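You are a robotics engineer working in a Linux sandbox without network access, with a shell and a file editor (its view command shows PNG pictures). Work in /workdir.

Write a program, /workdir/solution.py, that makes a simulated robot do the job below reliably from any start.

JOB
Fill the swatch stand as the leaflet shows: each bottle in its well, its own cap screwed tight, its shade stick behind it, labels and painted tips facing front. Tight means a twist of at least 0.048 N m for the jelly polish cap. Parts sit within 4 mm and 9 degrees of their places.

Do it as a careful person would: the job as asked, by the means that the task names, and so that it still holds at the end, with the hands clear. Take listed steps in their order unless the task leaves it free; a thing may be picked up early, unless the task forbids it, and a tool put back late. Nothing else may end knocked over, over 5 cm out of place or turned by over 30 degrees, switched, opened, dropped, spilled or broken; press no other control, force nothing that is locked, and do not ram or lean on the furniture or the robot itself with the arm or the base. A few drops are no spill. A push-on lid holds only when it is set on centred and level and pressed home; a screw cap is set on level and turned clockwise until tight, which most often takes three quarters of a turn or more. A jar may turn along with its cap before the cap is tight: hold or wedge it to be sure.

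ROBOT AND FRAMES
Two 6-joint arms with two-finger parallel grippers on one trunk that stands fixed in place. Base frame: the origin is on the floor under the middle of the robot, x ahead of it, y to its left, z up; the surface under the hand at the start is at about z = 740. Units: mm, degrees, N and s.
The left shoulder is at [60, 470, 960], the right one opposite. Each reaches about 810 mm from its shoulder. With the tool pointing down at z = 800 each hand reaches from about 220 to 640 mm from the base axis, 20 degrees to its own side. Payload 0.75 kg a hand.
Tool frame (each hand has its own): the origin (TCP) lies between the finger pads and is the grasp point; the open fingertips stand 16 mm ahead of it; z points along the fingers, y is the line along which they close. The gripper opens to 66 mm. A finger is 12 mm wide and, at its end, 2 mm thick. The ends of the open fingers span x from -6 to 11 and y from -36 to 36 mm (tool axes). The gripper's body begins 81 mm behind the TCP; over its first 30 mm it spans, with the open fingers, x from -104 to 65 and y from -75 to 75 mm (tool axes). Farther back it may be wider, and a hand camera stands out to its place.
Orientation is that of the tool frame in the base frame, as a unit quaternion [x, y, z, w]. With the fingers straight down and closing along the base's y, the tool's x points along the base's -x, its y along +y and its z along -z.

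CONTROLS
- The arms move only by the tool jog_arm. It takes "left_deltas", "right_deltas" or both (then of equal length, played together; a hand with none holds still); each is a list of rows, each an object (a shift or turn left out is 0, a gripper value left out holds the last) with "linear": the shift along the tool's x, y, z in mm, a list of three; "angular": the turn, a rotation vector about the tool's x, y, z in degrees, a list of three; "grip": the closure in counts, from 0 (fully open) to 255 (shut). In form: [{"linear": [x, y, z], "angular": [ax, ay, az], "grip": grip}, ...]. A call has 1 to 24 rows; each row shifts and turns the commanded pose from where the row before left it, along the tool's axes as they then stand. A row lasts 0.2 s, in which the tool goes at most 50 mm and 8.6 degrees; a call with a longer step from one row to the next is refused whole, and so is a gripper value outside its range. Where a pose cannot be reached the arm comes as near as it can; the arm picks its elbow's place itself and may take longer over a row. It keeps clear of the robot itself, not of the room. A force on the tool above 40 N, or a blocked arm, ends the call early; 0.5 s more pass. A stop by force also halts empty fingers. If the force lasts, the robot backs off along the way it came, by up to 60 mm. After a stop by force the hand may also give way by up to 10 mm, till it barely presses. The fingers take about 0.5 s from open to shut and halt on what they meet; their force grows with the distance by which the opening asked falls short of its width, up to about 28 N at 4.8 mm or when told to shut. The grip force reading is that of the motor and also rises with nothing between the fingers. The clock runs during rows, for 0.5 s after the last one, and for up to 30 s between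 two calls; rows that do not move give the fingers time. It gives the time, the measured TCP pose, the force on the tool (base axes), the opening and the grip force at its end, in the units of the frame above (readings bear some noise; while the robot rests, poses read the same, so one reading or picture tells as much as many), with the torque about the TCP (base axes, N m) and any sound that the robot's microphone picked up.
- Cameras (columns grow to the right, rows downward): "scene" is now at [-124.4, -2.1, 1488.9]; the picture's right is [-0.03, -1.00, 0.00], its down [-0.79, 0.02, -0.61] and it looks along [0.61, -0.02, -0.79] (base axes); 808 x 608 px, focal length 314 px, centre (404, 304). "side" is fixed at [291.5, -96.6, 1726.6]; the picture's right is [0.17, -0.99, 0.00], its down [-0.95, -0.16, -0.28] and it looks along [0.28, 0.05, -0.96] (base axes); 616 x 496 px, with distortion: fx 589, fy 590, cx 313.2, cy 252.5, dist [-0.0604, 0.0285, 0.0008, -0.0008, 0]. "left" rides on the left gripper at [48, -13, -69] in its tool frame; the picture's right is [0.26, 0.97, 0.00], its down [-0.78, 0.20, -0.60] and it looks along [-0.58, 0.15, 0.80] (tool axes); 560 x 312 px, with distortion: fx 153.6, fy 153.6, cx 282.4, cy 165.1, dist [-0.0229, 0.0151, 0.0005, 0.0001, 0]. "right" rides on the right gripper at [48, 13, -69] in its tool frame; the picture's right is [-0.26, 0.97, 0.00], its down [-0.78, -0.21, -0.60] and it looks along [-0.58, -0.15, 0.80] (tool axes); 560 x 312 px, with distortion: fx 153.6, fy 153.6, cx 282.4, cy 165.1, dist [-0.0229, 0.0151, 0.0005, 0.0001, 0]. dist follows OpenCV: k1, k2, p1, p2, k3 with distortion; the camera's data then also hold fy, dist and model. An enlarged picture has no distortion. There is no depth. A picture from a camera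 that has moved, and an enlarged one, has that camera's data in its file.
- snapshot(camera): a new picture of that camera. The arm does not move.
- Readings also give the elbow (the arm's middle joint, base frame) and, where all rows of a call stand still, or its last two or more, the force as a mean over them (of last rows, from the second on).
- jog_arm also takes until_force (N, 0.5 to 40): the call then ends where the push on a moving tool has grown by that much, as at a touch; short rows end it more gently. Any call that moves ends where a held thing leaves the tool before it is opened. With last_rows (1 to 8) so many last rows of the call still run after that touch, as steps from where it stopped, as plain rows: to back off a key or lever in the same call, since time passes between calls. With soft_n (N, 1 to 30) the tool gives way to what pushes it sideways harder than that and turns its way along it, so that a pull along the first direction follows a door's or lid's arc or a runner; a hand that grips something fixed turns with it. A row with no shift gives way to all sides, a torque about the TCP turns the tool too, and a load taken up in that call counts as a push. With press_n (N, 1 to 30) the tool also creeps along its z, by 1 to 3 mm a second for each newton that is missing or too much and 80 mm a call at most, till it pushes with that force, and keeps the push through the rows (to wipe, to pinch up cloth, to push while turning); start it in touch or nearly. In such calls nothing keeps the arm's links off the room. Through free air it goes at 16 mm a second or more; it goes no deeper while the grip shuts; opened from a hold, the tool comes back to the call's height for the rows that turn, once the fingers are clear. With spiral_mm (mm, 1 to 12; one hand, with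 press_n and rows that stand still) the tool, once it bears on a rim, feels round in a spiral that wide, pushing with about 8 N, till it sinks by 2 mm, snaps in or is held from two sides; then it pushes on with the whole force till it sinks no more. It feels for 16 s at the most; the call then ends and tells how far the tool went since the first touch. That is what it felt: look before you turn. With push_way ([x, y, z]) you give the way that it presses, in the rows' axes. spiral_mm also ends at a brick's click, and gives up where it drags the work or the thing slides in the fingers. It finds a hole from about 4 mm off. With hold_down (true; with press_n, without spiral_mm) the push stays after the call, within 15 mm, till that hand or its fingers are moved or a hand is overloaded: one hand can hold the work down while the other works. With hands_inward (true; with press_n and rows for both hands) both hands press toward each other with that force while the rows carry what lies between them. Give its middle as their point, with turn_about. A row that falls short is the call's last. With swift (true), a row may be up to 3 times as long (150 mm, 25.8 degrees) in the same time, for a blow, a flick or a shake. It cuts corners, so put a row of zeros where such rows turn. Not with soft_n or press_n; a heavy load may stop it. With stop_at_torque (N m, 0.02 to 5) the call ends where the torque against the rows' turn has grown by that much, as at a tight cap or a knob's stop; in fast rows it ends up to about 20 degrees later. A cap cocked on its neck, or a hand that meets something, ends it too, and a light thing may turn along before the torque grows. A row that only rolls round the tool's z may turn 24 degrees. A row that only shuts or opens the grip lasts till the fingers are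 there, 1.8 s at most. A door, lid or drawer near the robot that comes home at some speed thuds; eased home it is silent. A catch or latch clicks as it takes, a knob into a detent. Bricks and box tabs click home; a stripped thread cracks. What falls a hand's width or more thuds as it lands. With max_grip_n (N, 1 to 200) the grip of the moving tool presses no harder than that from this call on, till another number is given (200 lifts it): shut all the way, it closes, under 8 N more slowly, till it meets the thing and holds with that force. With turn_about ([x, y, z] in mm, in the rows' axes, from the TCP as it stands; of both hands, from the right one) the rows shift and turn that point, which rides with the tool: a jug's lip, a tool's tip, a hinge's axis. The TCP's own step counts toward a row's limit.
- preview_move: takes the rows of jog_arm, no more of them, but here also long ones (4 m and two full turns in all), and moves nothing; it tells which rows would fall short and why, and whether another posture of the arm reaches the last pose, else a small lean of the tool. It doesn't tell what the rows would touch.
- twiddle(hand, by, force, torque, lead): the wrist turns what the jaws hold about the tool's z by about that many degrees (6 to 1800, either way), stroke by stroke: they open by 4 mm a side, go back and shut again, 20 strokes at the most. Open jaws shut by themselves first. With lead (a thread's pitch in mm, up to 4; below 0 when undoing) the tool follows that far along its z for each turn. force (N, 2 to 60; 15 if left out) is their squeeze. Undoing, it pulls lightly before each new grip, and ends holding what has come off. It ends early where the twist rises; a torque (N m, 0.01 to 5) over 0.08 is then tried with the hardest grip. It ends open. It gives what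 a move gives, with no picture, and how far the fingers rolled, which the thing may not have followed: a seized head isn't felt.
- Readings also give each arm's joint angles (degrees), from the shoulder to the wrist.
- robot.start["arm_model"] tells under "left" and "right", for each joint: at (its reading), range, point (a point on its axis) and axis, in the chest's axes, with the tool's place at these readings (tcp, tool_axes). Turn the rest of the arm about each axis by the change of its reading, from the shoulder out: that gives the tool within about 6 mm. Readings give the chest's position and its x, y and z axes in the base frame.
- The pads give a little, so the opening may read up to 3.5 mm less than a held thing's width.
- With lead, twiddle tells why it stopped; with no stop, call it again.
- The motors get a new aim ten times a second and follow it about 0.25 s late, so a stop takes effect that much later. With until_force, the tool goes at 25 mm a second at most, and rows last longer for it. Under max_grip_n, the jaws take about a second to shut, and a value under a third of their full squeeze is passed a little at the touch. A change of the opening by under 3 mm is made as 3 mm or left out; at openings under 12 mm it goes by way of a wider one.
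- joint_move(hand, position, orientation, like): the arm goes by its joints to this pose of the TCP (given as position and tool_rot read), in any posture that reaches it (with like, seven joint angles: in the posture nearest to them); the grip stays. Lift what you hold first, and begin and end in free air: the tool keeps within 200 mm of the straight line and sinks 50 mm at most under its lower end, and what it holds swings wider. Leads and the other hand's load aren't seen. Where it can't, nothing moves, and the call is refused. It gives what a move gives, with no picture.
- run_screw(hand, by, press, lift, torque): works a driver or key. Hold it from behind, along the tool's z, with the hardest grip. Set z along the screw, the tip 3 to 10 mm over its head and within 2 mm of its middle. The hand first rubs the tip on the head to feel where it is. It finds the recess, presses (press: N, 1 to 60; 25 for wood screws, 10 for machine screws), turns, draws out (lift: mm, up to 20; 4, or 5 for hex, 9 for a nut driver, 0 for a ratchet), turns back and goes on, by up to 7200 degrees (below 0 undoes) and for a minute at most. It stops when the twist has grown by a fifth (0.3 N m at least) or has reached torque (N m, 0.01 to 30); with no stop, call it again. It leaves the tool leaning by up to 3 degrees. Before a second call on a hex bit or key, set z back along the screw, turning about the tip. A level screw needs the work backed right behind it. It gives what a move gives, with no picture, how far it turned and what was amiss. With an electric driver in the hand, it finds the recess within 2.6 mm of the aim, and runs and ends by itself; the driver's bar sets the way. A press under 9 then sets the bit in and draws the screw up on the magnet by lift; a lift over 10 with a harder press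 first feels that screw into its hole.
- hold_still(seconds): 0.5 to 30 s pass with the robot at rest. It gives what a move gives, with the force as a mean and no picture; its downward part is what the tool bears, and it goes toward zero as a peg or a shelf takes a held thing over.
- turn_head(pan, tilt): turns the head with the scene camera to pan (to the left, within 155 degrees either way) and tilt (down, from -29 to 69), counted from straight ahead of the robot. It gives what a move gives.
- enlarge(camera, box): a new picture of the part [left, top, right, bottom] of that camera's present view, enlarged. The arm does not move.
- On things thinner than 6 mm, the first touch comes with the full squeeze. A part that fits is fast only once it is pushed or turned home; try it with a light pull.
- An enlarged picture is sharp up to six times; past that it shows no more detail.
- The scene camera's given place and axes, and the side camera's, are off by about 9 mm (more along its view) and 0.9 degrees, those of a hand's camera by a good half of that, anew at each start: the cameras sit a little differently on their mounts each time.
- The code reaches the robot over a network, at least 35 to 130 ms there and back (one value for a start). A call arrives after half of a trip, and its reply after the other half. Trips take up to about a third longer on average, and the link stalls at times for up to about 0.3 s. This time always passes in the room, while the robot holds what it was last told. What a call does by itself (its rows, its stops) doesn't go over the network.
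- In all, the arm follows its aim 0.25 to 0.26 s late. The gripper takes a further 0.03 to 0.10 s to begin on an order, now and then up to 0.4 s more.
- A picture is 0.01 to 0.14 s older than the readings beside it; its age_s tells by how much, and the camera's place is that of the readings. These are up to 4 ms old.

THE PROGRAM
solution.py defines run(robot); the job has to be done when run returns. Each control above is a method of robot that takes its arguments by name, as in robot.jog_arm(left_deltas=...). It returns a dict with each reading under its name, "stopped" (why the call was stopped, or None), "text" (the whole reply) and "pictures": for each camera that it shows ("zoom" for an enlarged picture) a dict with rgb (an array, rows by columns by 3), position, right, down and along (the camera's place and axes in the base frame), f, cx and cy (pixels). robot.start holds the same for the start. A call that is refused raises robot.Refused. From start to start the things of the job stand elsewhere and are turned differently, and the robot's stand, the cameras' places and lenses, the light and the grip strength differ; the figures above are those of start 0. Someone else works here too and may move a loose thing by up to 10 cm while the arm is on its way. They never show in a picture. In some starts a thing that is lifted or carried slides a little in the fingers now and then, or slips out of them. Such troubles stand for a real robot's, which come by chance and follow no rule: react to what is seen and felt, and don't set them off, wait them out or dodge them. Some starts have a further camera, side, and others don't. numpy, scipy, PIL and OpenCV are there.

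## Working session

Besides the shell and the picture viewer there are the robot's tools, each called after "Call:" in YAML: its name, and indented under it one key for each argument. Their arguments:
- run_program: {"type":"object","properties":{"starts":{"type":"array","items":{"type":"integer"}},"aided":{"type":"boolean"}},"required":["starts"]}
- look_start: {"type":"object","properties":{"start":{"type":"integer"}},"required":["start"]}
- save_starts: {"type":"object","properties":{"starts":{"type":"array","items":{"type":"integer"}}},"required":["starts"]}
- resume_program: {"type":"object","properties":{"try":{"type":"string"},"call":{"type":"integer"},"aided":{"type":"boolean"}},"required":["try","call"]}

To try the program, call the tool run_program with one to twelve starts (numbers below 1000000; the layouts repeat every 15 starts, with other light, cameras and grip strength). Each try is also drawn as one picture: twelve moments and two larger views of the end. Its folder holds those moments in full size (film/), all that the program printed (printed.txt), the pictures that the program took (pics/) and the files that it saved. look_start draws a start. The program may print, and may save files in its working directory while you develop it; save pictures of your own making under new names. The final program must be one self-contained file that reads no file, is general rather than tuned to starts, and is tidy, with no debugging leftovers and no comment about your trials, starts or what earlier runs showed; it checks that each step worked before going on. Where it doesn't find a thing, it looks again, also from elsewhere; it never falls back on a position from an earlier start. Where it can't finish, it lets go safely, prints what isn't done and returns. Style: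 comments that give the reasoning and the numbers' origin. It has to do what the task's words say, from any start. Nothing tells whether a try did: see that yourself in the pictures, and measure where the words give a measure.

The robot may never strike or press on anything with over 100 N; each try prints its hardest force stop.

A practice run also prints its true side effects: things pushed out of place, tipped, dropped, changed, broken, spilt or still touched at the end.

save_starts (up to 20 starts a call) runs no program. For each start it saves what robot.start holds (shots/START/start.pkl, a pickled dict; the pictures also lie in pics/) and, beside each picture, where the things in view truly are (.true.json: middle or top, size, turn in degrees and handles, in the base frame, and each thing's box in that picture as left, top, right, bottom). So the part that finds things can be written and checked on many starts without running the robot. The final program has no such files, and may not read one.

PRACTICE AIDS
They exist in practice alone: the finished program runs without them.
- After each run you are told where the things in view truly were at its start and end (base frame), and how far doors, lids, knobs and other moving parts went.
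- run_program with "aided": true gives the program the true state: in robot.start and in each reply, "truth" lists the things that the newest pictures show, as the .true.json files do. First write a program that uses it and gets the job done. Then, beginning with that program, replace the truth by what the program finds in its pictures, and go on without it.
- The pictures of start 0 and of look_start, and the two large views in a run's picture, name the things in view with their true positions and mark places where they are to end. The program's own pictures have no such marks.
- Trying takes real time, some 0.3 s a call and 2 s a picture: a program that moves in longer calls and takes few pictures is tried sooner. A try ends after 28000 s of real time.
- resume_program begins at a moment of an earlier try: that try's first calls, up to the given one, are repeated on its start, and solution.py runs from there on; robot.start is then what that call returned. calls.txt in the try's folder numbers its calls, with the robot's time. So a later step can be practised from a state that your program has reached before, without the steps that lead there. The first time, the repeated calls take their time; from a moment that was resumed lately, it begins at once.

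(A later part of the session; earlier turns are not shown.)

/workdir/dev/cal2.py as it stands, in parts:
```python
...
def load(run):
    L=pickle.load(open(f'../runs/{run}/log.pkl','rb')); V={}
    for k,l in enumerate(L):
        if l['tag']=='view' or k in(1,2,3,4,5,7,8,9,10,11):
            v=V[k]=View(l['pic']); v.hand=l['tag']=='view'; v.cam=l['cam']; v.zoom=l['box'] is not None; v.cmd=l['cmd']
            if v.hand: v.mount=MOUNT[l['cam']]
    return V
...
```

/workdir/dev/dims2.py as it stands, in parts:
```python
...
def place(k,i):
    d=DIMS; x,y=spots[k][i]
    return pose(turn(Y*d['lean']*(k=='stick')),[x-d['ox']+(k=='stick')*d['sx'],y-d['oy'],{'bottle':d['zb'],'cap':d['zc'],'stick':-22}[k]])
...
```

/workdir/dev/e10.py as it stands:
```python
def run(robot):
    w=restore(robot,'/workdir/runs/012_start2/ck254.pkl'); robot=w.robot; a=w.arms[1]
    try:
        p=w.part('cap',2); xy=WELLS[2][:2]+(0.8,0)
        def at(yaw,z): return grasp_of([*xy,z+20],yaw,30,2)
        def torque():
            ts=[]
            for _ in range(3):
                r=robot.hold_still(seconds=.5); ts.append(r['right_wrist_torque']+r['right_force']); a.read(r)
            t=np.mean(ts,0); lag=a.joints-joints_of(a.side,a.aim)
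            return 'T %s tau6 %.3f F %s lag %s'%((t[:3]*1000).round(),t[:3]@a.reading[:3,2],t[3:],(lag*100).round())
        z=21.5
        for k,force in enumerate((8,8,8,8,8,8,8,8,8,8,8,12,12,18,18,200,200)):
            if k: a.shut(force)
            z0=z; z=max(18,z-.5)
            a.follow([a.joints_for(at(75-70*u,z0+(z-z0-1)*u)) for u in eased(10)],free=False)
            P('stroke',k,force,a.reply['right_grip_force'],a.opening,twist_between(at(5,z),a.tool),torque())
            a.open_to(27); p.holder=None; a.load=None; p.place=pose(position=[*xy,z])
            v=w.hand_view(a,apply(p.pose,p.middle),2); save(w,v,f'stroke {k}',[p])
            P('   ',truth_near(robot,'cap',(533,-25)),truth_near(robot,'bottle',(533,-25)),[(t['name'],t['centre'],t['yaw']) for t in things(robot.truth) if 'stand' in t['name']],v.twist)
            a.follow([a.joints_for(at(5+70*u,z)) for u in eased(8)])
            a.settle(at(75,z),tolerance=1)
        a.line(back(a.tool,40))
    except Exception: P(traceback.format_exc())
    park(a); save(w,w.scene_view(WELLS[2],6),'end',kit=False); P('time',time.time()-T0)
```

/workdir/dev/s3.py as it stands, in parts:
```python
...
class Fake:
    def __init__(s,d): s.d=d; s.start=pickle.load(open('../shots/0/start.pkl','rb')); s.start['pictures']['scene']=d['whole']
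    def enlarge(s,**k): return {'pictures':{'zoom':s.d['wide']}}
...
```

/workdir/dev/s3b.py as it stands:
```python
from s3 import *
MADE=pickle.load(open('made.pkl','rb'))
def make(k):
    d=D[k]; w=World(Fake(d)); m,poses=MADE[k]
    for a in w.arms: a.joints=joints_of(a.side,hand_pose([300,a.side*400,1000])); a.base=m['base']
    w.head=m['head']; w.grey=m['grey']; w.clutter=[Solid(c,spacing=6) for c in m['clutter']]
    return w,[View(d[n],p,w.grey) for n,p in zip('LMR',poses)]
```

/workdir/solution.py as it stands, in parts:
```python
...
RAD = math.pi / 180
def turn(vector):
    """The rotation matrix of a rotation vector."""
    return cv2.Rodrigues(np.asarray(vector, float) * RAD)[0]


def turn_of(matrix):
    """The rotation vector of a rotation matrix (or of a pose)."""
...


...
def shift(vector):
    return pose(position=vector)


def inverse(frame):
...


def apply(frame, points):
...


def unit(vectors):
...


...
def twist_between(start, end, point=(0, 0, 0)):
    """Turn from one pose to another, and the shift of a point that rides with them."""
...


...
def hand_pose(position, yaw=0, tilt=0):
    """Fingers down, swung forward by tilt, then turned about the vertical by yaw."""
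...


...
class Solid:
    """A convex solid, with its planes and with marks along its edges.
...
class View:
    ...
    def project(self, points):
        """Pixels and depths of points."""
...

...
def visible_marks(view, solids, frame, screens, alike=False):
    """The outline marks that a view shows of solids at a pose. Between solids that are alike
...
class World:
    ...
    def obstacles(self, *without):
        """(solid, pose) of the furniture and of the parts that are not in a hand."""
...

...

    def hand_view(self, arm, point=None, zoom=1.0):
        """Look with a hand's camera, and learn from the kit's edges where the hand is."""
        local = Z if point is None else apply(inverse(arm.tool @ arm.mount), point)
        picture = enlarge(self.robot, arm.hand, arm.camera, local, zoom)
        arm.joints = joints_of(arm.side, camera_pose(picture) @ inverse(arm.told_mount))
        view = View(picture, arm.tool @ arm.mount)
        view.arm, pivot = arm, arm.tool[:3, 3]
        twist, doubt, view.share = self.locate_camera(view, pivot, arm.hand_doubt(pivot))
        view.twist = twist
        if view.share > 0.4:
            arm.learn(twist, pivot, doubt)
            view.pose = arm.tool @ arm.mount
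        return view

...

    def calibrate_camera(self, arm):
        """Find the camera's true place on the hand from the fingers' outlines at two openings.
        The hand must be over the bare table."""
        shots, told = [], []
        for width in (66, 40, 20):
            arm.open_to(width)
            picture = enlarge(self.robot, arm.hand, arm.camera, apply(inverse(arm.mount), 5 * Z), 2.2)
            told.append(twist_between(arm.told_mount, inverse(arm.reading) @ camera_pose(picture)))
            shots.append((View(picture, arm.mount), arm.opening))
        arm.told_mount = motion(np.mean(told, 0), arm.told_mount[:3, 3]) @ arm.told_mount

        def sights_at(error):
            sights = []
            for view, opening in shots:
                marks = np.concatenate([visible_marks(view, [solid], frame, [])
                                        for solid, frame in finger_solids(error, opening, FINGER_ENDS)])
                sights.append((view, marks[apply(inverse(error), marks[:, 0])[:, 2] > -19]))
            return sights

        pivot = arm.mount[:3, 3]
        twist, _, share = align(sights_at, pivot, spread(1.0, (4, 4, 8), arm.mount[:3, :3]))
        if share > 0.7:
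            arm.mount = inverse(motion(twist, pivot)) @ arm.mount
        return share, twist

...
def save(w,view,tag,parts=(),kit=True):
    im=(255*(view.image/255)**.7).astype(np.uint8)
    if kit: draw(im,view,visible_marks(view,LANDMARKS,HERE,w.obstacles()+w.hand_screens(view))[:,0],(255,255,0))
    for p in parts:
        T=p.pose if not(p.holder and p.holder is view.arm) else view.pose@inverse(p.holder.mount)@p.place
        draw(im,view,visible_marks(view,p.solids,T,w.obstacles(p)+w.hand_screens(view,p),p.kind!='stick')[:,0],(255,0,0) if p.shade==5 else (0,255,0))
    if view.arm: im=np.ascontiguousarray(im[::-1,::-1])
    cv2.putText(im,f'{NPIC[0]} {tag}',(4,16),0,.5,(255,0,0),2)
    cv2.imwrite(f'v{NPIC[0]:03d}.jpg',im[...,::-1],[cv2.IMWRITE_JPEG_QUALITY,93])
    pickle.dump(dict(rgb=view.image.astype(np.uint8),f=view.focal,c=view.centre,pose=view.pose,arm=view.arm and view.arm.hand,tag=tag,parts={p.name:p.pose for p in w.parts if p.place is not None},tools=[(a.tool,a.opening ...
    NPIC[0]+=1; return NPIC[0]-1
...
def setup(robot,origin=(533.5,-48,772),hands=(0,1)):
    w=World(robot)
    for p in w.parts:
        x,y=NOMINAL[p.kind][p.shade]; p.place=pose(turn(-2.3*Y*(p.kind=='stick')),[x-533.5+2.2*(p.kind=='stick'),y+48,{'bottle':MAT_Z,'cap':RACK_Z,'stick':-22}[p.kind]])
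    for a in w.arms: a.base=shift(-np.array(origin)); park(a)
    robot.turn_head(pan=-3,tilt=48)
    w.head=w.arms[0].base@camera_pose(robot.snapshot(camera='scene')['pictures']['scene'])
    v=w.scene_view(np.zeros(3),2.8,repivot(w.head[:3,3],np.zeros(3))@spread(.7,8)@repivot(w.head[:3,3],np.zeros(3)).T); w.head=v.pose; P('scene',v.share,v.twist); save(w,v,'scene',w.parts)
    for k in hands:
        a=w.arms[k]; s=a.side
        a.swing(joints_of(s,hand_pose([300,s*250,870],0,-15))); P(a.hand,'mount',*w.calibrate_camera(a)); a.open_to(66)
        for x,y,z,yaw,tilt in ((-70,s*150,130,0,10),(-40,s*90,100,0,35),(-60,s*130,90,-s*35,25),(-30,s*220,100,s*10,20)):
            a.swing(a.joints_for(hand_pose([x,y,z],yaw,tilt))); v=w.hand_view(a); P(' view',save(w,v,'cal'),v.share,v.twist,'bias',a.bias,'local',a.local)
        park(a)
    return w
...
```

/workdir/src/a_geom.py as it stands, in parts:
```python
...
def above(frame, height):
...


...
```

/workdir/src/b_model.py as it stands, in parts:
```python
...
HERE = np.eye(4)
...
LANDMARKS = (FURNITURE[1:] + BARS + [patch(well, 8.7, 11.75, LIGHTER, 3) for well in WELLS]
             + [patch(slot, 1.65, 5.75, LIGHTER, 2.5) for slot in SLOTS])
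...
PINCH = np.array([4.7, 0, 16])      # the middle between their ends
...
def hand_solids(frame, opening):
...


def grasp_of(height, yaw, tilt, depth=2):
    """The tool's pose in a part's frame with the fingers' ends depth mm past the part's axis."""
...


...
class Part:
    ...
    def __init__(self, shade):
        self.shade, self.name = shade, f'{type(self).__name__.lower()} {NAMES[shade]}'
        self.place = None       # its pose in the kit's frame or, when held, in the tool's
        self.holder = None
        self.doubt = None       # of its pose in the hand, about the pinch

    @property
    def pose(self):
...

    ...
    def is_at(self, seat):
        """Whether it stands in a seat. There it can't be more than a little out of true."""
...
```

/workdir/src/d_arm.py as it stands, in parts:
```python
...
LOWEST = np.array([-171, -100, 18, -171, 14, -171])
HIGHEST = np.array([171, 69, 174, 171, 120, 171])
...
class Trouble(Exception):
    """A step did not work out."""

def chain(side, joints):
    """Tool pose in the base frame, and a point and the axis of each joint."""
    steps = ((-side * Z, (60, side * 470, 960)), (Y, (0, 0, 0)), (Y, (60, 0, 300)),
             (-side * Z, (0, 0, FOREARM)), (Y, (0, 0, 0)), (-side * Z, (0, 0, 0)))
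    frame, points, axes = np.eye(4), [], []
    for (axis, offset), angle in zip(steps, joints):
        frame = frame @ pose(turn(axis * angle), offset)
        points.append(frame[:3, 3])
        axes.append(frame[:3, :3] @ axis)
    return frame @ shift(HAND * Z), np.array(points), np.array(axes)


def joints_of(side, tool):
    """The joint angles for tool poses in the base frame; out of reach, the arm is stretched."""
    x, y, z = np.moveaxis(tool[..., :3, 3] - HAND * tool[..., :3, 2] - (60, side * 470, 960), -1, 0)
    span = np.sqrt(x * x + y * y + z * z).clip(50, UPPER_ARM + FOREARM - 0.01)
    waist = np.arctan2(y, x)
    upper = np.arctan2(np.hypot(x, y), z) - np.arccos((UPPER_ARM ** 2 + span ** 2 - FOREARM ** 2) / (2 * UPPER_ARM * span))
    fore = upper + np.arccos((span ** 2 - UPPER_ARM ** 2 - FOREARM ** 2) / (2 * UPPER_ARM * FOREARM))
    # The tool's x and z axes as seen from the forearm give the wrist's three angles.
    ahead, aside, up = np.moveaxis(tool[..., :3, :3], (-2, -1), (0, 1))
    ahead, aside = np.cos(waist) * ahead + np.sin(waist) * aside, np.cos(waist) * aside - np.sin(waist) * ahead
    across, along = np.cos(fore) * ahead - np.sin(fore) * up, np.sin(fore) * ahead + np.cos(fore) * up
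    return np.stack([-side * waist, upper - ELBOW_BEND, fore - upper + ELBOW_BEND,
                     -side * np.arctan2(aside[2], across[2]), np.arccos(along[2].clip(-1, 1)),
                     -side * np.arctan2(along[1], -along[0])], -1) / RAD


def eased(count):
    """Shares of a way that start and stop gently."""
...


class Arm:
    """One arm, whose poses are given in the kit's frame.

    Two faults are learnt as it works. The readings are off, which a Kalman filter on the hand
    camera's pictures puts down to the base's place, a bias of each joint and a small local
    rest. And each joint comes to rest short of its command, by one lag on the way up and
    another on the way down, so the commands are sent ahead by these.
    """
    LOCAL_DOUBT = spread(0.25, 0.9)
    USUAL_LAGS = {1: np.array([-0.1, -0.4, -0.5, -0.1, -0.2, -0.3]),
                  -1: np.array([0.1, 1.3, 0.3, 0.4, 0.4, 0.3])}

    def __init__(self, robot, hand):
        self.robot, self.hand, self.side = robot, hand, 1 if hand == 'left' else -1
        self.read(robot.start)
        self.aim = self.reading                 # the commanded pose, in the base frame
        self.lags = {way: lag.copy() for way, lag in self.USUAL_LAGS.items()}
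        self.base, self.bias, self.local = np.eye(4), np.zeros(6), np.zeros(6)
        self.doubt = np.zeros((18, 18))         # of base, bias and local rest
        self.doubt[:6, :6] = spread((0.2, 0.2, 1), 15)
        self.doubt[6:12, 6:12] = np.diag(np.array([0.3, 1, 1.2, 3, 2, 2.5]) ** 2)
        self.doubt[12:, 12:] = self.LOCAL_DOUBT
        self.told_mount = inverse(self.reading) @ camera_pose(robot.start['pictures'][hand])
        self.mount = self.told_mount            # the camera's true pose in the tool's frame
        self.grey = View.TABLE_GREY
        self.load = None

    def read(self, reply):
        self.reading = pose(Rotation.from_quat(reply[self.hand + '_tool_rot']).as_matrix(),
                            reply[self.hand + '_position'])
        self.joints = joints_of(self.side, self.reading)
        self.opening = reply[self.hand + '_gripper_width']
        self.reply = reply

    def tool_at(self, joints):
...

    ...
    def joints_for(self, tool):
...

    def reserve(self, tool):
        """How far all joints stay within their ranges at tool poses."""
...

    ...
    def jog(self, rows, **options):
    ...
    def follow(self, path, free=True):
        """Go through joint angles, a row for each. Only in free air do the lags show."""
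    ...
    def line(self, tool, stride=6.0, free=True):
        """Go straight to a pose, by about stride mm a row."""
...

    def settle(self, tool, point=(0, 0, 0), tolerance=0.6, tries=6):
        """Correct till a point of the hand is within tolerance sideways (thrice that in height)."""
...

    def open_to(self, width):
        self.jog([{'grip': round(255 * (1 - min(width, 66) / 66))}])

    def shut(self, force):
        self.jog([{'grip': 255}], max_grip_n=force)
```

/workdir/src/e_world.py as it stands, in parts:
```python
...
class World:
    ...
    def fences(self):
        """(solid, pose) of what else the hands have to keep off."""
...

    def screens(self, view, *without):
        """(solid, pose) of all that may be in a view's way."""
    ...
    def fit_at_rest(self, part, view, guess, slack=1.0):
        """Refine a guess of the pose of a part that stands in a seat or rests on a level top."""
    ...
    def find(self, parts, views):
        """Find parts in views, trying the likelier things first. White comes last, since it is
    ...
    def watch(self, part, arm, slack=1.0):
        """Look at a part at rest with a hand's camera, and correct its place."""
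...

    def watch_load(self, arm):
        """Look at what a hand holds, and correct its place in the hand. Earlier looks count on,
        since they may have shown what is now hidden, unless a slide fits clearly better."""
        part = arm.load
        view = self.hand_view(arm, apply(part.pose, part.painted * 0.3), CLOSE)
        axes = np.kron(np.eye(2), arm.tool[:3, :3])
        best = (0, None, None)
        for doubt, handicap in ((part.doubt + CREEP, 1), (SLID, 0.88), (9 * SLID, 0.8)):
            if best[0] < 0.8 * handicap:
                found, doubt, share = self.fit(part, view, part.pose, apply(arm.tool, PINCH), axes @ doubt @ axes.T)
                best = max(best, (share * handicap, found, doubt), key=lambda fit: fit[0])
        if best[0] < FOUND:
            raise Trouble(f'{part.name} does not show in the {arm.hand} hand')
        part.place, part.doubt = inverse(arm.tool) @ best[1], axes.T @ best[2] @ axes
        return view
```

```bash
cd /workdir; cat > src/g_work.py <<'E'


# --------------------------------------------------------------------------------------
# The work
# --------------------------------------------------------------------------------------
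CARRYING_GRIP = 24
# The pads slip on a cap at about 0.0075 N m for each newton of grip, so this grip tightens it to
# some twice what is asked, and to no more. A cap is taken as tight at half as much again as the
# 0.048 N m asked, which covers the noise of the reading.
TURNING_GRIP, TIGHT = 17, 0.072
# Where to aim when a part misses its hole. The hand's camera judges worst along its view, x.
SEEKING = [(0, 0), (0, 0), (-1, 0), (1, 0), (0, 0.8), (0, -0.8), (-2, 0), (2, 0)]


class Job:
    def __init__(self, robot):
        self.robot, self.world = robot, World(robot)
        self.arms = self.world.arms

    # ---- getting about
    def room(self, arm, tool, *without):
        """The gap between a hand with its load and all else."""
        movers = hand_solids(tool, arm.opening)
        if arm.load:
            movers += [(solid, tool @ arm.load.place) for solid in arm.load.solids]
        return gap(movers, self.world.obstacles(*without) + self.world.fences())

    def travel(self, arm, end):
        """Swing to joint angles, rising on the way as far as is needed to clear everything."""
        def raised(joints, height):
            tool = arm.tool_at(joints)
            tool = above(tool, max(height - tool[2, 3], 0))
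            back = unit((apply(arm.base, shoulder_of(arm.side)) - tool[:3, 3]) * (1, 1, 0))
            pulled = [arm.joints_for(shift(pull * back) @ tool) for pull in range(0, 60, 10)]
            return next((j for j in pulled if j[2] > min(joints[2], 30) - 1), pulled[-1]).clip(LOWEST, HIGHEST)

        def shortfall(stops):
            """How far the way falls short of a gap that widens to 15 mm away from its ends."""
            tools = [arm.tool_at(a + share * (b - a)) for a, b in zip([arm.joints] + stops, stops)
                     for share in np.linspace(0, 1, 2 + int(abs(b - a).max() / 3))]
            ends = [(tool[:3, 3], self.room(arm, tool)) for tool in (tools[0], tools[-1])]
            return max(min(15, *(room + 0.2 * np.linalg.norm(tool[:3, 3] - point) for point, room in ends))
                       - self.room(arm, tool) for tool in tools)

        best = (np.inf, None)
        for height in (None, 80, 110, 140, 180, 220):
            stops = [end]
            if height:
                stops = [raised(joints, height) for joints in (arm.joints, end)
                         if arm.tool_at(joints)[2, 3] < height] + stops
            best = min(best, (shortfall(stops), stops), key=lambda way: way[0])
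            if best[0] < 1.5:
                break
        arm.swing(*best[1])

    def park(self, *arms):
        """Take arms aside, out of each other's way and of the head's view."""
        for arm in arms:
            if abs(arm.joints - arm.parked).max() > 8:
                self.travel(arm, arm.parked)

    def look_round(self):
        self.park(*self.arms)
        self.world.survey()

    def begin(self):
        """Find everything, and learn from a few postures over the kit how the arms misread."""
        for arm in self.arms:
            arm.swing(arm.parked)
        self.robot.turn_head(pan=0, tilt=48)
        self.world.survey()
        for arm in self.arms:
            for y in (250, 150, 330):
                self.travel(arm, joints_of(arm.side, hand_pose((310, arm.side * y, 875), 0, -15)))
                if self.world.calibrate_camera(arm):
                    break
            for x, y, z, yaw, tilt in ((-70, 150, 140, 0, 10), (-40, 90, 110, 0, 35),
                                       (-60, 130, 100, -35, 25), (-40, 220, 110, 10, 20)):
                self.travel(arm, arm.joints_for(hand_pose((x, arm.side * y, z), arm.side * yaw, tilt)))
                self.world.hand_view(arm)
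            self.park(arm)

    # ---- taking and putting
    def take(self, part):
        """Take a part and lift it clear; or return at once if a closer look changes the plan."""
        arm, frame, (grasp, width, _, final), _ = next_step(self.world, part)
        planned, grasp = part.place, inverse(part.place) @ frame @ grasp

        def approach(height):
            return above(part.place @ grasp, height)

        self.park(*[other for other in self.arms if other is not arm])
        arm.open_to(width + SLACK)
        self.travel(arm, arm.joints_for(approach(45)).clip(LOWEST, HIGHEST))
        for height, slack in ((22, 1.5), (0, 1), (0, 0.5)):
            self.world.watch(part, arm, slack)
            if height and np.linalg.norm(twist_between(planned, part.place) * (0.4, 0.4, 0.4, 1, 1, 1)) > 8:
                return
            if abs(twist_between(arm.tool, approach(height))[5]) > 5:
                arm.settle(approach(arm.tool[2, 3] - approach(0)[2, 3]), PINCH, 1.5, 3)
                arm.line(approach(height))
            arm.settle(approach(height), PINCH, 0.7 if height < 10 else 1.2)
        arm.shut(CARRYING_GRIP)
        if not width - 4 < arm.opening < width + 2.5:
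            raise Trouble(f'the fingers shut to {arm.opening:.0f} mm on {part.name}, not to {width:.0f}')
        self.attach(part, arm)
        part.final_grip = final
        arm.line(above(arm.tool, part.lift), 4)
        self.world.watch_load(arm)

    def attach(self, part, arm):
        part.place = inverse(arm.tool) @ part.place
        part.holder, part.doubt, arm.load = arm, TAKEN, part

    def release(self, arm):
        part = arm.load
        part.place, part.holder, arm.load = part.pose, None, None
        arm.open_to(arm.opening + SLACK)

    def hover(self, arm, frame, point, tolerance=0.6):
        """Hold the load at a pose, looking and correcting till a point of it is there."""
        part = arm.load
        for _ in range(4):
            arm.settle(frame @ inverse(part.place), apply(part.place, point), 0.8 * tolerance)
            self.world.watch_load(arm)
            miss = twist_between(part.pose, frame, point)
            if np.linalg.norm(miss[3:5]) < tolerance and np.linalg.norm(miss[:3]) < 2.5:
                break

    def press(self, arm, frame):
        """Lower the load toward a pose. The arm is soft: each mm too far presses with 0.7 N."""
        arm.line(frame @ inverse(arm.load.place), 2.5, free=False)

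    def insert(self, arm, target):
        """Lead the load into its goal, mouth by mouth, and press it down."""
        part = arm.load
        for point, mouth in part.entries:
            flush = above(target, mouth - apply(target, point)[2])
            for x, y in SEEKING:
                self.hover(arm, shift((x, y, 3.5)) @ flush, point)
                self.press(arm, shift((x, y, -6)) @ flush)
                self.world.watch_load(arm)
                if apply(part.pose, point)[2] < mouth - 2.5:
                    break
                arm.line(above(arm.tool, 7), 3, free=False)
            else:
                raise Trouble(f'{part.name} does not go in')
        for depth in (3, 6):
            self.press(arm, above(target, -depth))
            if part.pose[2, 3] < target[2, 3] + 3:
                return
        raise Trouble(f'{part.name} does not go all the way down')

    def put(self, part, regrip):
        """Carry a held part to its goal or to a stage, let go, and see that it stays there."""
        arm, target, _, final = next_step(self.world, part, regrip)
        height = part.lift + 5 if final else 18
        self.travel(arm, arm.joints_for(above(target, height) @ inverse(part.place)).clip(LOWEST, HIGHEST))
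        view = self.world.watch_load(arm)
        if not final:
            self.hover(arm, above(target, 6), 0 * Z, 1.5)
            self.press(arm, above(target, -2))
            self.release(arm)
            part.place = shift((target[2, 3] - part.place[2, 3]) * Z) @ part.place
        elif isinstance(part, Cap):
            bottle = self.world.parts[part.shade]
            bottle.place = self.world.fit_at_rest(bottle, view, bottle.place, 0.6)[0]
            target = shift((apply(bottle.place, 40 * Z) - target[:3, 3]) * (1, 1, 0)) @ target
            self.insert(arm, target)
            # Begin the thread before letting go, so that the cap can't tip.
            ways = [way for way in range(10, 61, 10)
                    if arm.reserve(target @ pose(turn(-way * Z)) @ inverse(part.place)) > -2]
            self.stroke(arm, part.pose, inverse(part.place), max(ways, default=0))
            self.release(arm)
        else:
            self.insert(arm, target)
            self.release(arm)
            part.place = target
        arm.line(above(arm.tool, 24))
        self.world.watch(part, arm)
        arm.line(above(arm.tool, 15), 10)

    # ---- screwing
    def stroke(self, arm, frame, grasp, angle, free=False):
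        """Turn the hand clockwise about a cap's axis. Gripping, it aims 1.5 mm lower at the end,
        which follows the thread and keeps the cap pressed on."""
        upright = pose(turn(turn_of(frame @ shift(0 * Z))[2] * 0 * Z), frame[:3, 3])
        upright[:3, :3] = turn(math.atan2(frame[1, 0], frame[0, 0]) / RAD * Z)
        arm.follow([arm.joints_for(above(upright, 0 if free else -1.5 * share) @ pose(turn(-angle * share * Z)) @ grasp)
                    for share in eased(3 + int(abs(angle) / 9))], free)

    def plan_strokes(self, cap):
        """The arm, grasp, first yaw and angle of the longest stroke that is free, up to 120 degrees."""
        others, best = self.world.obstacles(cap, self.world.parts[cap.shade]) + self.world.fences(), (-np.inf,)
        yaws = np.arange(150, -151, -10)
        for arm, tilt in product(self.arms, (20, 28, 36, 44, 52)):
            grasp, run = grasp_of(21, 0, tilt), 0
            for yaw in yaws:
                tool = pose(turn(yaw * Z), cap.place[:3, 3]) @ grasp
                free = arm.reserve(tool) > 5 and gap(hand_solids(tool, 16.4 + SLACK), others, 8) > 5
                run = run + 1 if free else 0
                angle = min(10 * (run - 1), 120)
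                best = max(best, (angle - tilt - abs(yaw + angle / 2) / 20, arm, grasp, yaw + angle, angle),
                           key=lambda option: option[0])
        if best[4] < 20:
            raise Trouble(f'there is no room to turn {cap.name}')
        return best[1:]

    def twist(self, arm):
        """The torque with which a hand turns clockwise about the vertical. It is read about the
        tool's own axis, since only that joint has little friction."""
        torques = []
        for _ in range(3):
            arm.read(self.robot.hold_still(seconds=0.5))
            torques.append(arm.reply[arm.hand + '_wrist_torque'])
        return np.mean(torques, 0) @ arm.reading[:3, 2] / arm.reading[2, 2]

    def tighten(self, cap):
        """Turn a cap stroke by stroke till the fingers slip on it twice with enough torque.
        The well holds the bottle."""
        bottle = self.world.parts[cap.shade]
        arm, grasp, yaw, angle = self.plan_strokes(cap)
        self.park(*[other for other in self.arms if other is not arm])

        def centre(turned=0):
            return pose(turn((yaw - turned) * Z), cap.place[:3, 3])

        def grip(turned, force):
            arm.settle(centre(turned) @ grasp, PINCH, 0.9, 3)
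            arm.shut(force)
            if not 13 < arm.opening < 18:
                raise Trouble(f'the fingers missed {cap.name}')

        arm.open_to(16.4 + SLACK)
        self.travel(arm, arm.joints_for(above(centre(), 26) @ grasp))
        self.world.watch(cap, arm)
        arm.settle(above(centre(), 26) @ grasp, PINCH, 1.5, 3)
        arm.line(centre() @ grasp)
        self.world.watch(cap, arm, 0.5)
        firm = 0
        for turned in range(0, 1500, angle):        # the thread has about a turn and a half
            grip(0, TURNING_GRIP if turned < 800 else 28)
            self.stroke(arm, centre(), grasp, angle)
            torque = self.twist(arm) if turned + angle > 200 else 0
            firm = firm + 1 if torque > TIGHT else 0
            if firm == 2:
                break
            arm.open_to(16.4 + SLACK)
            self.stroke(arm, centre(angle), grasp, -angle, True)
            cap.place[2, 3] = max(cap.place[2, 3] - angle / 150, 18)
        else:
            raise Trouble(f'{cap.name} does not get tight')
        # The bottle has been turned to the end of its play in the well: turn it back to the middle.
        back, turned = 8, angle
        for _ in range(3):
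            self.stroke(arm, centre(turned), grasp, -back)
            arm.open_to(16.4 + SLACK)
            view = self.world.watch(cap, arm)
            bottle.place = self.world.fit_at_rest(bottle, view, bottle.place)[0]
            turned, back = turned - back, -turn_of(bottle.place)[2]
            if abs(back) < 3.5:
                break
            grip(turned, TURNING_GRIP)
        arm.open_to(16.4 + SLACK)
        arm.line(above(arm.tool, 30))
        cap.tight = True

    # ---- the whole
    def done(self, part):
        return part.is_at(part.goal) and getattr(part, 'tight', True)

    def recover(self):
        """After a mishap: let go of nothing that is truly held, get clear, and look afresh."""
        for arm in self.arms:
            arm.jog([{}])
            if arm.load and arm.opening < 5:
                arm.load.place, arm.load.holder, arm.load = None, None, None
            if not arm.load:
                arm.open_to(min(arm.opening + SLACK, 36))
            if arm.tool[2, 3] < 130:
                arm.line(above(arm.tool, 40), 4)
        self.look_round()

    def finish(self, part):
        """Bring a part to its place, and after a mishap try again from how things then are."""
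        mishaps = 0
        for _ in range(14):
            try:
                if self.done(part) or mishaps > 5:
                    return
                if part.place is None:
                    raise Trouble(f'{part.name} is not in sight')
                if part.holder:
                    self.put(part, regrip=mishaps in (2, 4))
                elif part.is_at(part.goal):
                    self.tighten(part)
                else:
                    self.take(part)
            except Trouble as trouble:
                print(f'Trying again, since {trouble}.')
                mishaps += 1
                self.recover()

    def work(self):
        self.begin()
        for _ in range(3):
            for part in self.world.parts:
                if not isinstance(part, Cap) or self.done(self.world.parts[part.shade]):
                    self.finish(part)
            self.look_round()
            if all(map(self.done, self.world.parts)):
                break


def run(robot):
    job = Job(robot)
    try:
        job.work()
    except (Trouble, robot.Refused) as trouble:
        print(f'Stopped, since {trouble}.')
    left = [part.name for part in job.world.parts if not job.done(part)]
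    print('Not done: ' + ', '.join(left) if left else 'The stand is filled and the caps are tight.')
E
python - <<'E'
p='/workdir/src/g_work.py'; s=open(p).read()
s=s.replace('''        upright = pose(turn(turn_of(frame @ shift(0 * Z))[2] * 0 * Z), frame[:3, 3])
        upright[:3, :3] = turn(math.atan2(frame[1, 0], frame[0, 0]) / RAD * Z)
''','''        upright = pose(turn(math.atan2(frame[1, 0], frame[0, 0]) / RAD * Z), frame[:3, 3])
''')
open(p,'w').write(s)
p='/workdir/src/d_arm.py'; s=open(p).read()
s=s.replace('''def chain(side, joints):''','''def shoulder_of(side):
    return np.array([60, side * 470, 960])


def chain(side, joints):''')
s=s.replace("(-side * Z, (60, side * 470, 960))","(-side * Z, shoulder_of(side))").replace("- (60, side * 470, 960), -1, 0)","- shoulder_of(side), -1, 0)")
s=s.replace('''        self.load = None
''','''        self.parked = joints_of(self.side, hand_pose((300, self.side * 400, 1000)))
        self.load = None
''')
s=s.replace('''    def open_to(self, width):
        self.jog([{'grip': round(255 * (1 - min(width, 66) / 66))}])
''','''    def open_to(self, width):
        if abs(width - self.opening) > 2:
            self.jog([{'grip': round(255 * (1 - min(width, 66) / 66))}])
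''')
open(p,'w').write(s)
p='/workdir/src/b_model.py'; s=open(p).read()
s=s.replace('''        self.doubt = None       # of its pose in the hand, about the pinch
''','''        self.doubt = None       # of its pose in the hand, about the pinch
        self.final_grip = False
''')
open(p,'w').write(s)
E
cat > dev/devlib.py <<'E'


# ---------------- development aids ----------------
import pickle,time,traceback,functools,os
np.set_printoptions(precision=1,suppress=True,linewidth=200)
LOG=open('out.txt','w'); NPIC=[0]; T0=time.time(); R=[None]; FITS=[]
def P(*a): print(*[('%.2f'%x if isinstance(x,(float,np.floating)) else x) for x in a],file=LOG,flush=True)
_print=print
def print(*a,**k):
    _print(*a,**k)
    if 'file' not in k: P('PRINT',*a)
def draw(im,view,pts,col):
    for u in view.project(pts)[0]:
        if np.all(abs(u)<5000): cv2.circle(im,tuple(np.round(u*16).astype(int)),8,col,-1,cv2.LINE_AA,4)
def tw(T): return np.r_[T[:3,3],turn_of(T)]
def lean(T): return np.r_[T[:3,3],T[:2,2]/RAD,math.atan2(T[1,0],T[0,0])/RAD] if T[2,2]>.9 else np.r_[T[:3,3],T[:3,2]*100]
def save(w,view,tag,parts=(),kit=True):
    im=(255*(view.image.clip(0,255)/255)**.7).astype(np.uint8)
    if kit: draw(im,view,visible_marks(view,LANDMARKS,HERE,w.screens(view))[::2,0],(255,255,0))
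    for p in parts:
        if p.place is not None: draw(im,view,visible_marks(view,p.solids,p.pose,w.screens(view,p),True)[:,0],(255,0,0) if p.shade==5 else (0,255,0))
    if view.arm: im=np.ascontiguousarray(im[::-1,::-1])
    cv2.putText(im,f'{NPIC[0]} {tag}',(4,16),0,.5,(255,0,0),2)
    cv2.imwrite(f'v{NPIC[0]:03d}.jpg',im[...,::-1],[cv2.IMWRITE_JPEG_QUALITY,93])
    pickle.dump(dict(rgb=view.image.clip(0,255).astype(np.uint8),f=view.focal,c=view.centre,pose=view.pose,arm=view.arm and view.arm.hand,tag=tag,state=state(w)),open(f'v{NPIC[0]:03d}.pkl','wb'))
    NPIC[0]+=1; return NPIC[0]-1
class Proxy:
    def __init__(s,robot,calls=0): s._r=robot; s.calls=calls; s.start=robot.start; s.Refused=robot.Refused; s.truth=None; s.clock=0; s.pics=0
    def __getattr__(s,k):
        def f(**kw):
            r=getattr(s._r,k)(**kw); s.calls+=1; s.pics+=k in('enlarge','snapshot')
            if r.get('truth') and k in('enlarge','snapshot'): s.truth=r['truth']
            s.clock=r.get('clock',s.clock)
            snd=[l for l in r.get('text','').split('\n') if 'sound' in l or 'heard' in l or 'short' in l]
            if r.get('stopped') or snd: P('   !!',s.calls,k,r.get('stopped'),snd)
            return r
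        return f
def things(t):
    if isinstance(t,dict): t=t.get('things',None) or [x for v in t.values() if isinstance(v,(list,dict)) for x in things(v)]
    return t or []
def truth_of(w,p):
    if not R[0].truth or p.place is None: return ''
    st=[t for t in things(R[0].truth) if 'stand' in t['name']]
    c=[t for t in things(R[0].truth) if p.name.split()[0] in t['name']]
    if not c: return ''
    o=np.array(ORIGIN); m=apply(p.pose,{'b':20,'c':4.3,'s':50}[p.name[0]]*Z)+o
    t=min(c,key=lambda t:np.linalg.norm(np.array(t['centre'])-m)); return 'TRUE-est %s y%s t%s'%(np.array(t['centre'])-m,t.get('yaw'),t.get('tilt'))
try: K=int(os.getcwd().split('start')[-1].split('_')[0])
except Exception: K=0
ORIGIN=[583.5 if K%15 in(3,12,13,14) else 533.5,-98 if K%15==11 else -48,772]
def state(w):
    return dict(calls=R[0].calls,arms=[{k:v for k,v in a.__dict__.items() if k not in('robot','load','reply')} for a in w.arms],
        parts=[{k:(v.hand if k=='holder' and v else v) for k,v in p.__dict__.items() if k not in('solids',)} for p in w.parts],
        clutter=[c.corners for c in w.clutter],rest={k:v for k,v in w.__dict__.items() if k not in('robot','arms','parts','clutter','lastview')})
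def put_state(w,d):
    w.__dict__.update(d['rest']); w.clutter=[Solid(c,spacing=6) for c in d['clutter']]
    for a,x in zip(w.arms,d['arms']): a.__dict__.update(x)
    for p,x in zip(w.parts,d['parts']):
        p.__dict__.update({k:v for k,v in x.items() if k not in('goal','seats')})
        if p.holder: p.holder=w.arms[p.holder=='right']; p.holder.load=p
def wrap(cls,name):
    def deco(f):
        g=getattr(cls,name); setattr(cls,name,lambda *a,**k:f(g,*a,**k))
    return deco
@wrap(World,'fit')
def _(g,w,*a):
    r=g(w,*a); FITS.append('%.2f'%r[2]); return r
@wrap(World,'hand_view')
def _(g,w,arm,*a):
    T=arm.tool; v=g(w,arm,*a); w.lastview=v; v.twist=twist_between(T,arm.tool); FITS.clear()
    if not a: P('  cal',save(w,v,'cal'),v.share,v.twist,'bias',arm.bias)
    return v
def seen(g,w,p,tag,*a):
    T=p.pose
    try: return g(w,*a)
    finally:
        v=w.lastview; P('  %s'%tag,save(w,v,tag+' '+p.name,[p]),'#%d'%R[0].calls,'kit %.2f %.1f'%(v.share,np.linalg.norm(v.twist[3:])),'/'.join(FITS),'d',twist_between(T,p.pose),'at',lean(p.pose),truth_of(w,p))
@wrap(World,'watch')
def _(g,w,p,*a): return seen(g,w,p,'see',p,*a)
@wrap(World,'watch_load')
def _(g,w,arm): return seen(g,w,arm.load,'held',arm)
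@wrap(World,'find')
def _(g,w,parts,views):
    m=g(w,parts,views); P('FIND','#%d'%R[0].calls,[save(w,v,'scene',w.parts) for v in views if not hasattr(v,'saved') and not setattr(v,'saved',1)],' '.join('%s%s:%s'%(p.name[0],p.shade+1,'-' if p.place is None else '%.0f'%(10*m[p]-.5)+('' if any(p.is_at(s) for s in p.seats) else str(lean(p.place).round().astype(int)))) for p in parts)); return m
@wrap(World,'calibrate_camera')
def _(g,w,arm):
    r=g(w,arm); P('mount',arm.hand,r,twist_between(arm.told_mount,arm.mount)); return r
_next=next_step
def next_step(w,p,*a):
    t=time.process_time(); r=_next(w,p,*a); arm,T,g,fin=r; tool=T@g[0]
    P(' plan',arm.hand,'tilt %.0f'%(math.acos(-tool[2,2])/RAD),'res %.0f'%arm.reserve(tool),lean(T).round(),'final' if fin else '','cpu %.1f'%(time.process_time()-t)); return r
def step(name):
    @wrap(Job,name)
    def _(g,j,*a,**k):
        pickle.dump(dict(state(j.world),pics={c:{**x,'rgb':x['rgb'][:,:,:1]*0} for c,x in R[0].start['pictures'].items()}),open(f'ck{R[0].calls}.pkl','wb'))
        P(name.upper(),*[x.name for x in a if isinstance(x,Part)],k or '','#%d clock %.0f real %.0f cpu %.0f'%(R[0].calls,R[0].clock,time.time()-T0,time.process_time())); return g(j,*a,**k)
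for n in('take','put','tighten','recover','look_round'): step(n)
@wrap(Job,'press')
def _(g,j,arm,T):
    g(j,arm,T); P('  press',twist_between(T,arm.load.pose),'z %.1f'%arm.load.pose[2,3])
@wrap(Job,'twist')
def _(g,j,arm):
    r=g(j,arm); P('  twist %.3f'%r,'#%d'%R[0].calls,arm.opening,arm.reply[arm.hand+'_grip_force'],apply(arm.tool,PINCH)); return r
@wrap(Job,'plan_strokes')
def _(g,j,cap):
    r=g(j,cap); P(' strokes',r[0].hand,'tilt %.0f'%(math.acos(-r[1][2,2])/RAD),r[2:]); return r
@wrap(Arm,'shut')
def _(g,arm,f):
    g(arm,f)
    if f!=TURNING_GRIP: P('  shut',arm.opening,arm.reply[arm.hand+'_grip_force'])
_run=run
def run(robot):
    R[0]=Proxy(robot)
    if RESUME:
        d=pickle.load(open('/workdir/runs/'+RESUME,'rb')); robot.start['pictures']=d['pics']; R[0].calls=d['calls']
        @wrap(Job,'begin')
        def _(g,j): put_state(j.world,d)
    try: _run(R[0])
    except Exception: P(traceback.format_exc()); _print('CRASH')
    P('END #%d clock %.0f real %.0f cpu %.0f pics %d'%(R[0].calls,R[0].clock,time.time()-T0,time.process_time(),R[0].pics))
E
cat > dev/mk.sh <<'E'
#!/bin/bash
# mk.sh [resume checkpoint]  -> dev build
cd /workdir; (echo "import os; os.environ['OMP_NUM_THREADS']=os.environ['OPENBLAS_NUM_THREADS']='1'"; cat src/[a-y]_*.py dev/devlib.py; echo "RESUME='$1'"; echo "cv2.setNumThreads(1)"; [ -n "$2" ] && cat dev/$2) > solution.py; python -c "compile(open('/workdir/solution.py').read(),'s','exec')"
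E
cat > dev/fake.py <<'E'
# kinematic dry run with faked vision: catches crashes and bad ways
from s3b import *
import traceback
k=int(sys.argv[1]); w0,views=make(k); w0.find(w0.parts,views)
base=shift(-np.array([583.5 if k%15 in(3,12,13,14) else 533.5,-98 if k%15==11 else -48,772]))
class Rb:
    Refused=KeyError
    def __init__(s):
        s.start=pickle.load(open('../shots/0/start.pkl','rb')); s.r=dict(s.start); s.t=0; s.n=0
        s.T={h:pose(Rotation.from_quat(s.r[h+'_tool_rot']).as_matrix(),s.r[h+'_position']) for h in('left','right')}
    def jog_arm(s,**k):
        for h in s.T:
            for row in k.get(h+'_deltas',[]):
                s.T[h]=s.T[h]@pose(turn(row.get('angular',[0,0,0])),row.get('linear',[0,0,0])); s.t+=.2
                if 'grip' in row: s.r[h+'_gripper_width']=66*(1-row['grip']/255) if row['grip']<255 else s.r[h+'_gripper_width']-13.5; s.t+=1
            s.r[h+'_position']=s.T[h][:3,3]; s.r[h+'_tool_rot']=Rotation.from_matrix(s.T[h][:3,:3]).as_quat(); s.r[h+'_wrist_torque']=[0,0,.1]
        s.t+=.6; s.n+=1; s.r['stopped']=None; return dict(s.r)
    def hold_still(s,seconds): return s.jog_arm()
    def turn_head(s,**k): pass
rb=Rb(); Arm.USUAL_LAGS={1:np.zeros(6),-1:np.zeros(6)}
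def survey(w):
    if w.head is None:
        w.head=1; w.clutter=w0.clutter
        for a in w.arms: a.base=base
        for p,q in zip(w.parts,w0.parts): p.place=q.place
World.survey=survey; World.calibrate_camera=lambda *a:True; World.hand_view=World.watch=World.watch_load=lambda *a:None; World.fit_at_rest=lambda w,p,v,g,*a:(g,1)
for n in('take','put','tighten'):
    def f(j,p,g=getattr(Job,n),n=n,**k):
        t=time.time(); c=rb.t; g(j,p,**k); print(n[:2]+p.name[0]+str(p.shade+1),'%.0f/%.0f'%(time.time()-t,rb.t-c),end='; ')
    setattr(Job,n,f)
sw=Arm.swing
def swing(a,*st):
    L=sys._getframe(1).f_locals
    if 'best' in L and L['best'][0]>1.5: print('\nSHORT %.1f'%L['best'][0],a.hand,a.tool[:3,3].round(),a.tool_at(st[-1])[:3,3].round())
    sw(a,*st)
Arm.swing=swing
ps=Job.plan_strokes
def f(j,c): r=ps(j,c); print('[',r[0].hand,'%.0f'%(math.acos(-r[1][2,2])/RAD),*r[2:],end=']'); return r
Job.plan_strokes=f
run(rb); print(rb.t,rb.n)
E
cd dev; time python fake.py 100; python fake.py 103
```

```text
tab1 0/14; pub1 0/15; tab2 0/15; pub2 0/15; tab2 0/21; pub2 0/15; tab3 0/13; pub3 0/13; tab3 0/23; pub3 0/14; tab4 0/23; pub4 0/15; tab4 0/20; pub4 0/14; tab5 0/18; pub5 0/14; tab5 0/22; pub5 0/20; tab6 0/18; pub6 0/14; tab6 0/20; pub6 0/15; tac1 0/20; puc1 1/24; [ left 20 20 120]tic1 0/65; tac2 0/20; puc2 0/22; [ left 20 -10 70]tic2 0/62; tac3 0/20; puc3 0/23; [ right 36 100 110]tic3 1/54; tac4 0/17; puc4 0/22; [ right 20 90 120]tic4 1/59; tac5 0/18; puc5 0/21; [ right 20 70 120]tic5 0/56; tac6 0/13; puc6 0/19; [ right 20 60 120]tic6 1/60; tas1 1/17; 
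SHORT 1.9 right [  69. -195.  106.] [-123.   88.    5.]
pus1 2/27; tas1 0/28; pus1 1/22; tas2 0/11; pus2 0/17; tas3 0/22; pus3 0/18; tas4 1/22; pus4 1/27; tas4 0/26; pus4 1/23; tas5 1/21; pus5 1/26; tas5 0/26; pus5 1/23; tas6 0/12; pus6 0/13; The stand is filled and the caps are tight.
1399.000000000118 568
tab1 0/15; pub1 0/15; tab2 0/13; pub2 0/15; tab3 0/12; pub3 0/13; tab3 0/23; pub3 0/14; tab4 0/24; pub4 0/15; tab4 0/21; pub4 1/19; tab5 0/21; pub5 0/14; tab5 0/23; pub5 0/21; tab6 0/22; pub6 0/15; tab6 0/21; pub6 0/15; tac1 1/22; puc1 1/26; [ left 36 10 100]tic1 0/75; tac2 0/19; puc2 0/21; [ right 44 70 50]tic2 0/73; tac3 0/17; puc3 1/24; [ right 44 80 80]tic3 1/60; tac4 0/16; puc4 0/22; [ right 36 90 100]tic4 1/68; tac5 0/17; puc5 0/21; [ right 20 90 110]tic5 1/54; tac6 0/13; puc6 0/19; [ right 20 70 120]tic6 1/60; tas1 0/15; pus1 1/21; tas1 0/29; pus1 1/25; tas2 0/11; pus2 0/17; tas3 0/23; pus3 1/19; tas4 0/21; pus4 1/24; tas4 0/27; pus4 1/23; tas5 0/21; pus5 1/22; tas5 0/27; pus5 1/23; tas6 0/11; pus6 0/13; The stand is filled and the caps are tight.
1406.6000000001172 563
real	0m29.663s
user	0m29.563s
sys	0m0.264s
```

```bash
cd /workdir; dev/mk.sh; wc -l solution.py
```

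```text
1668 solution.py
```

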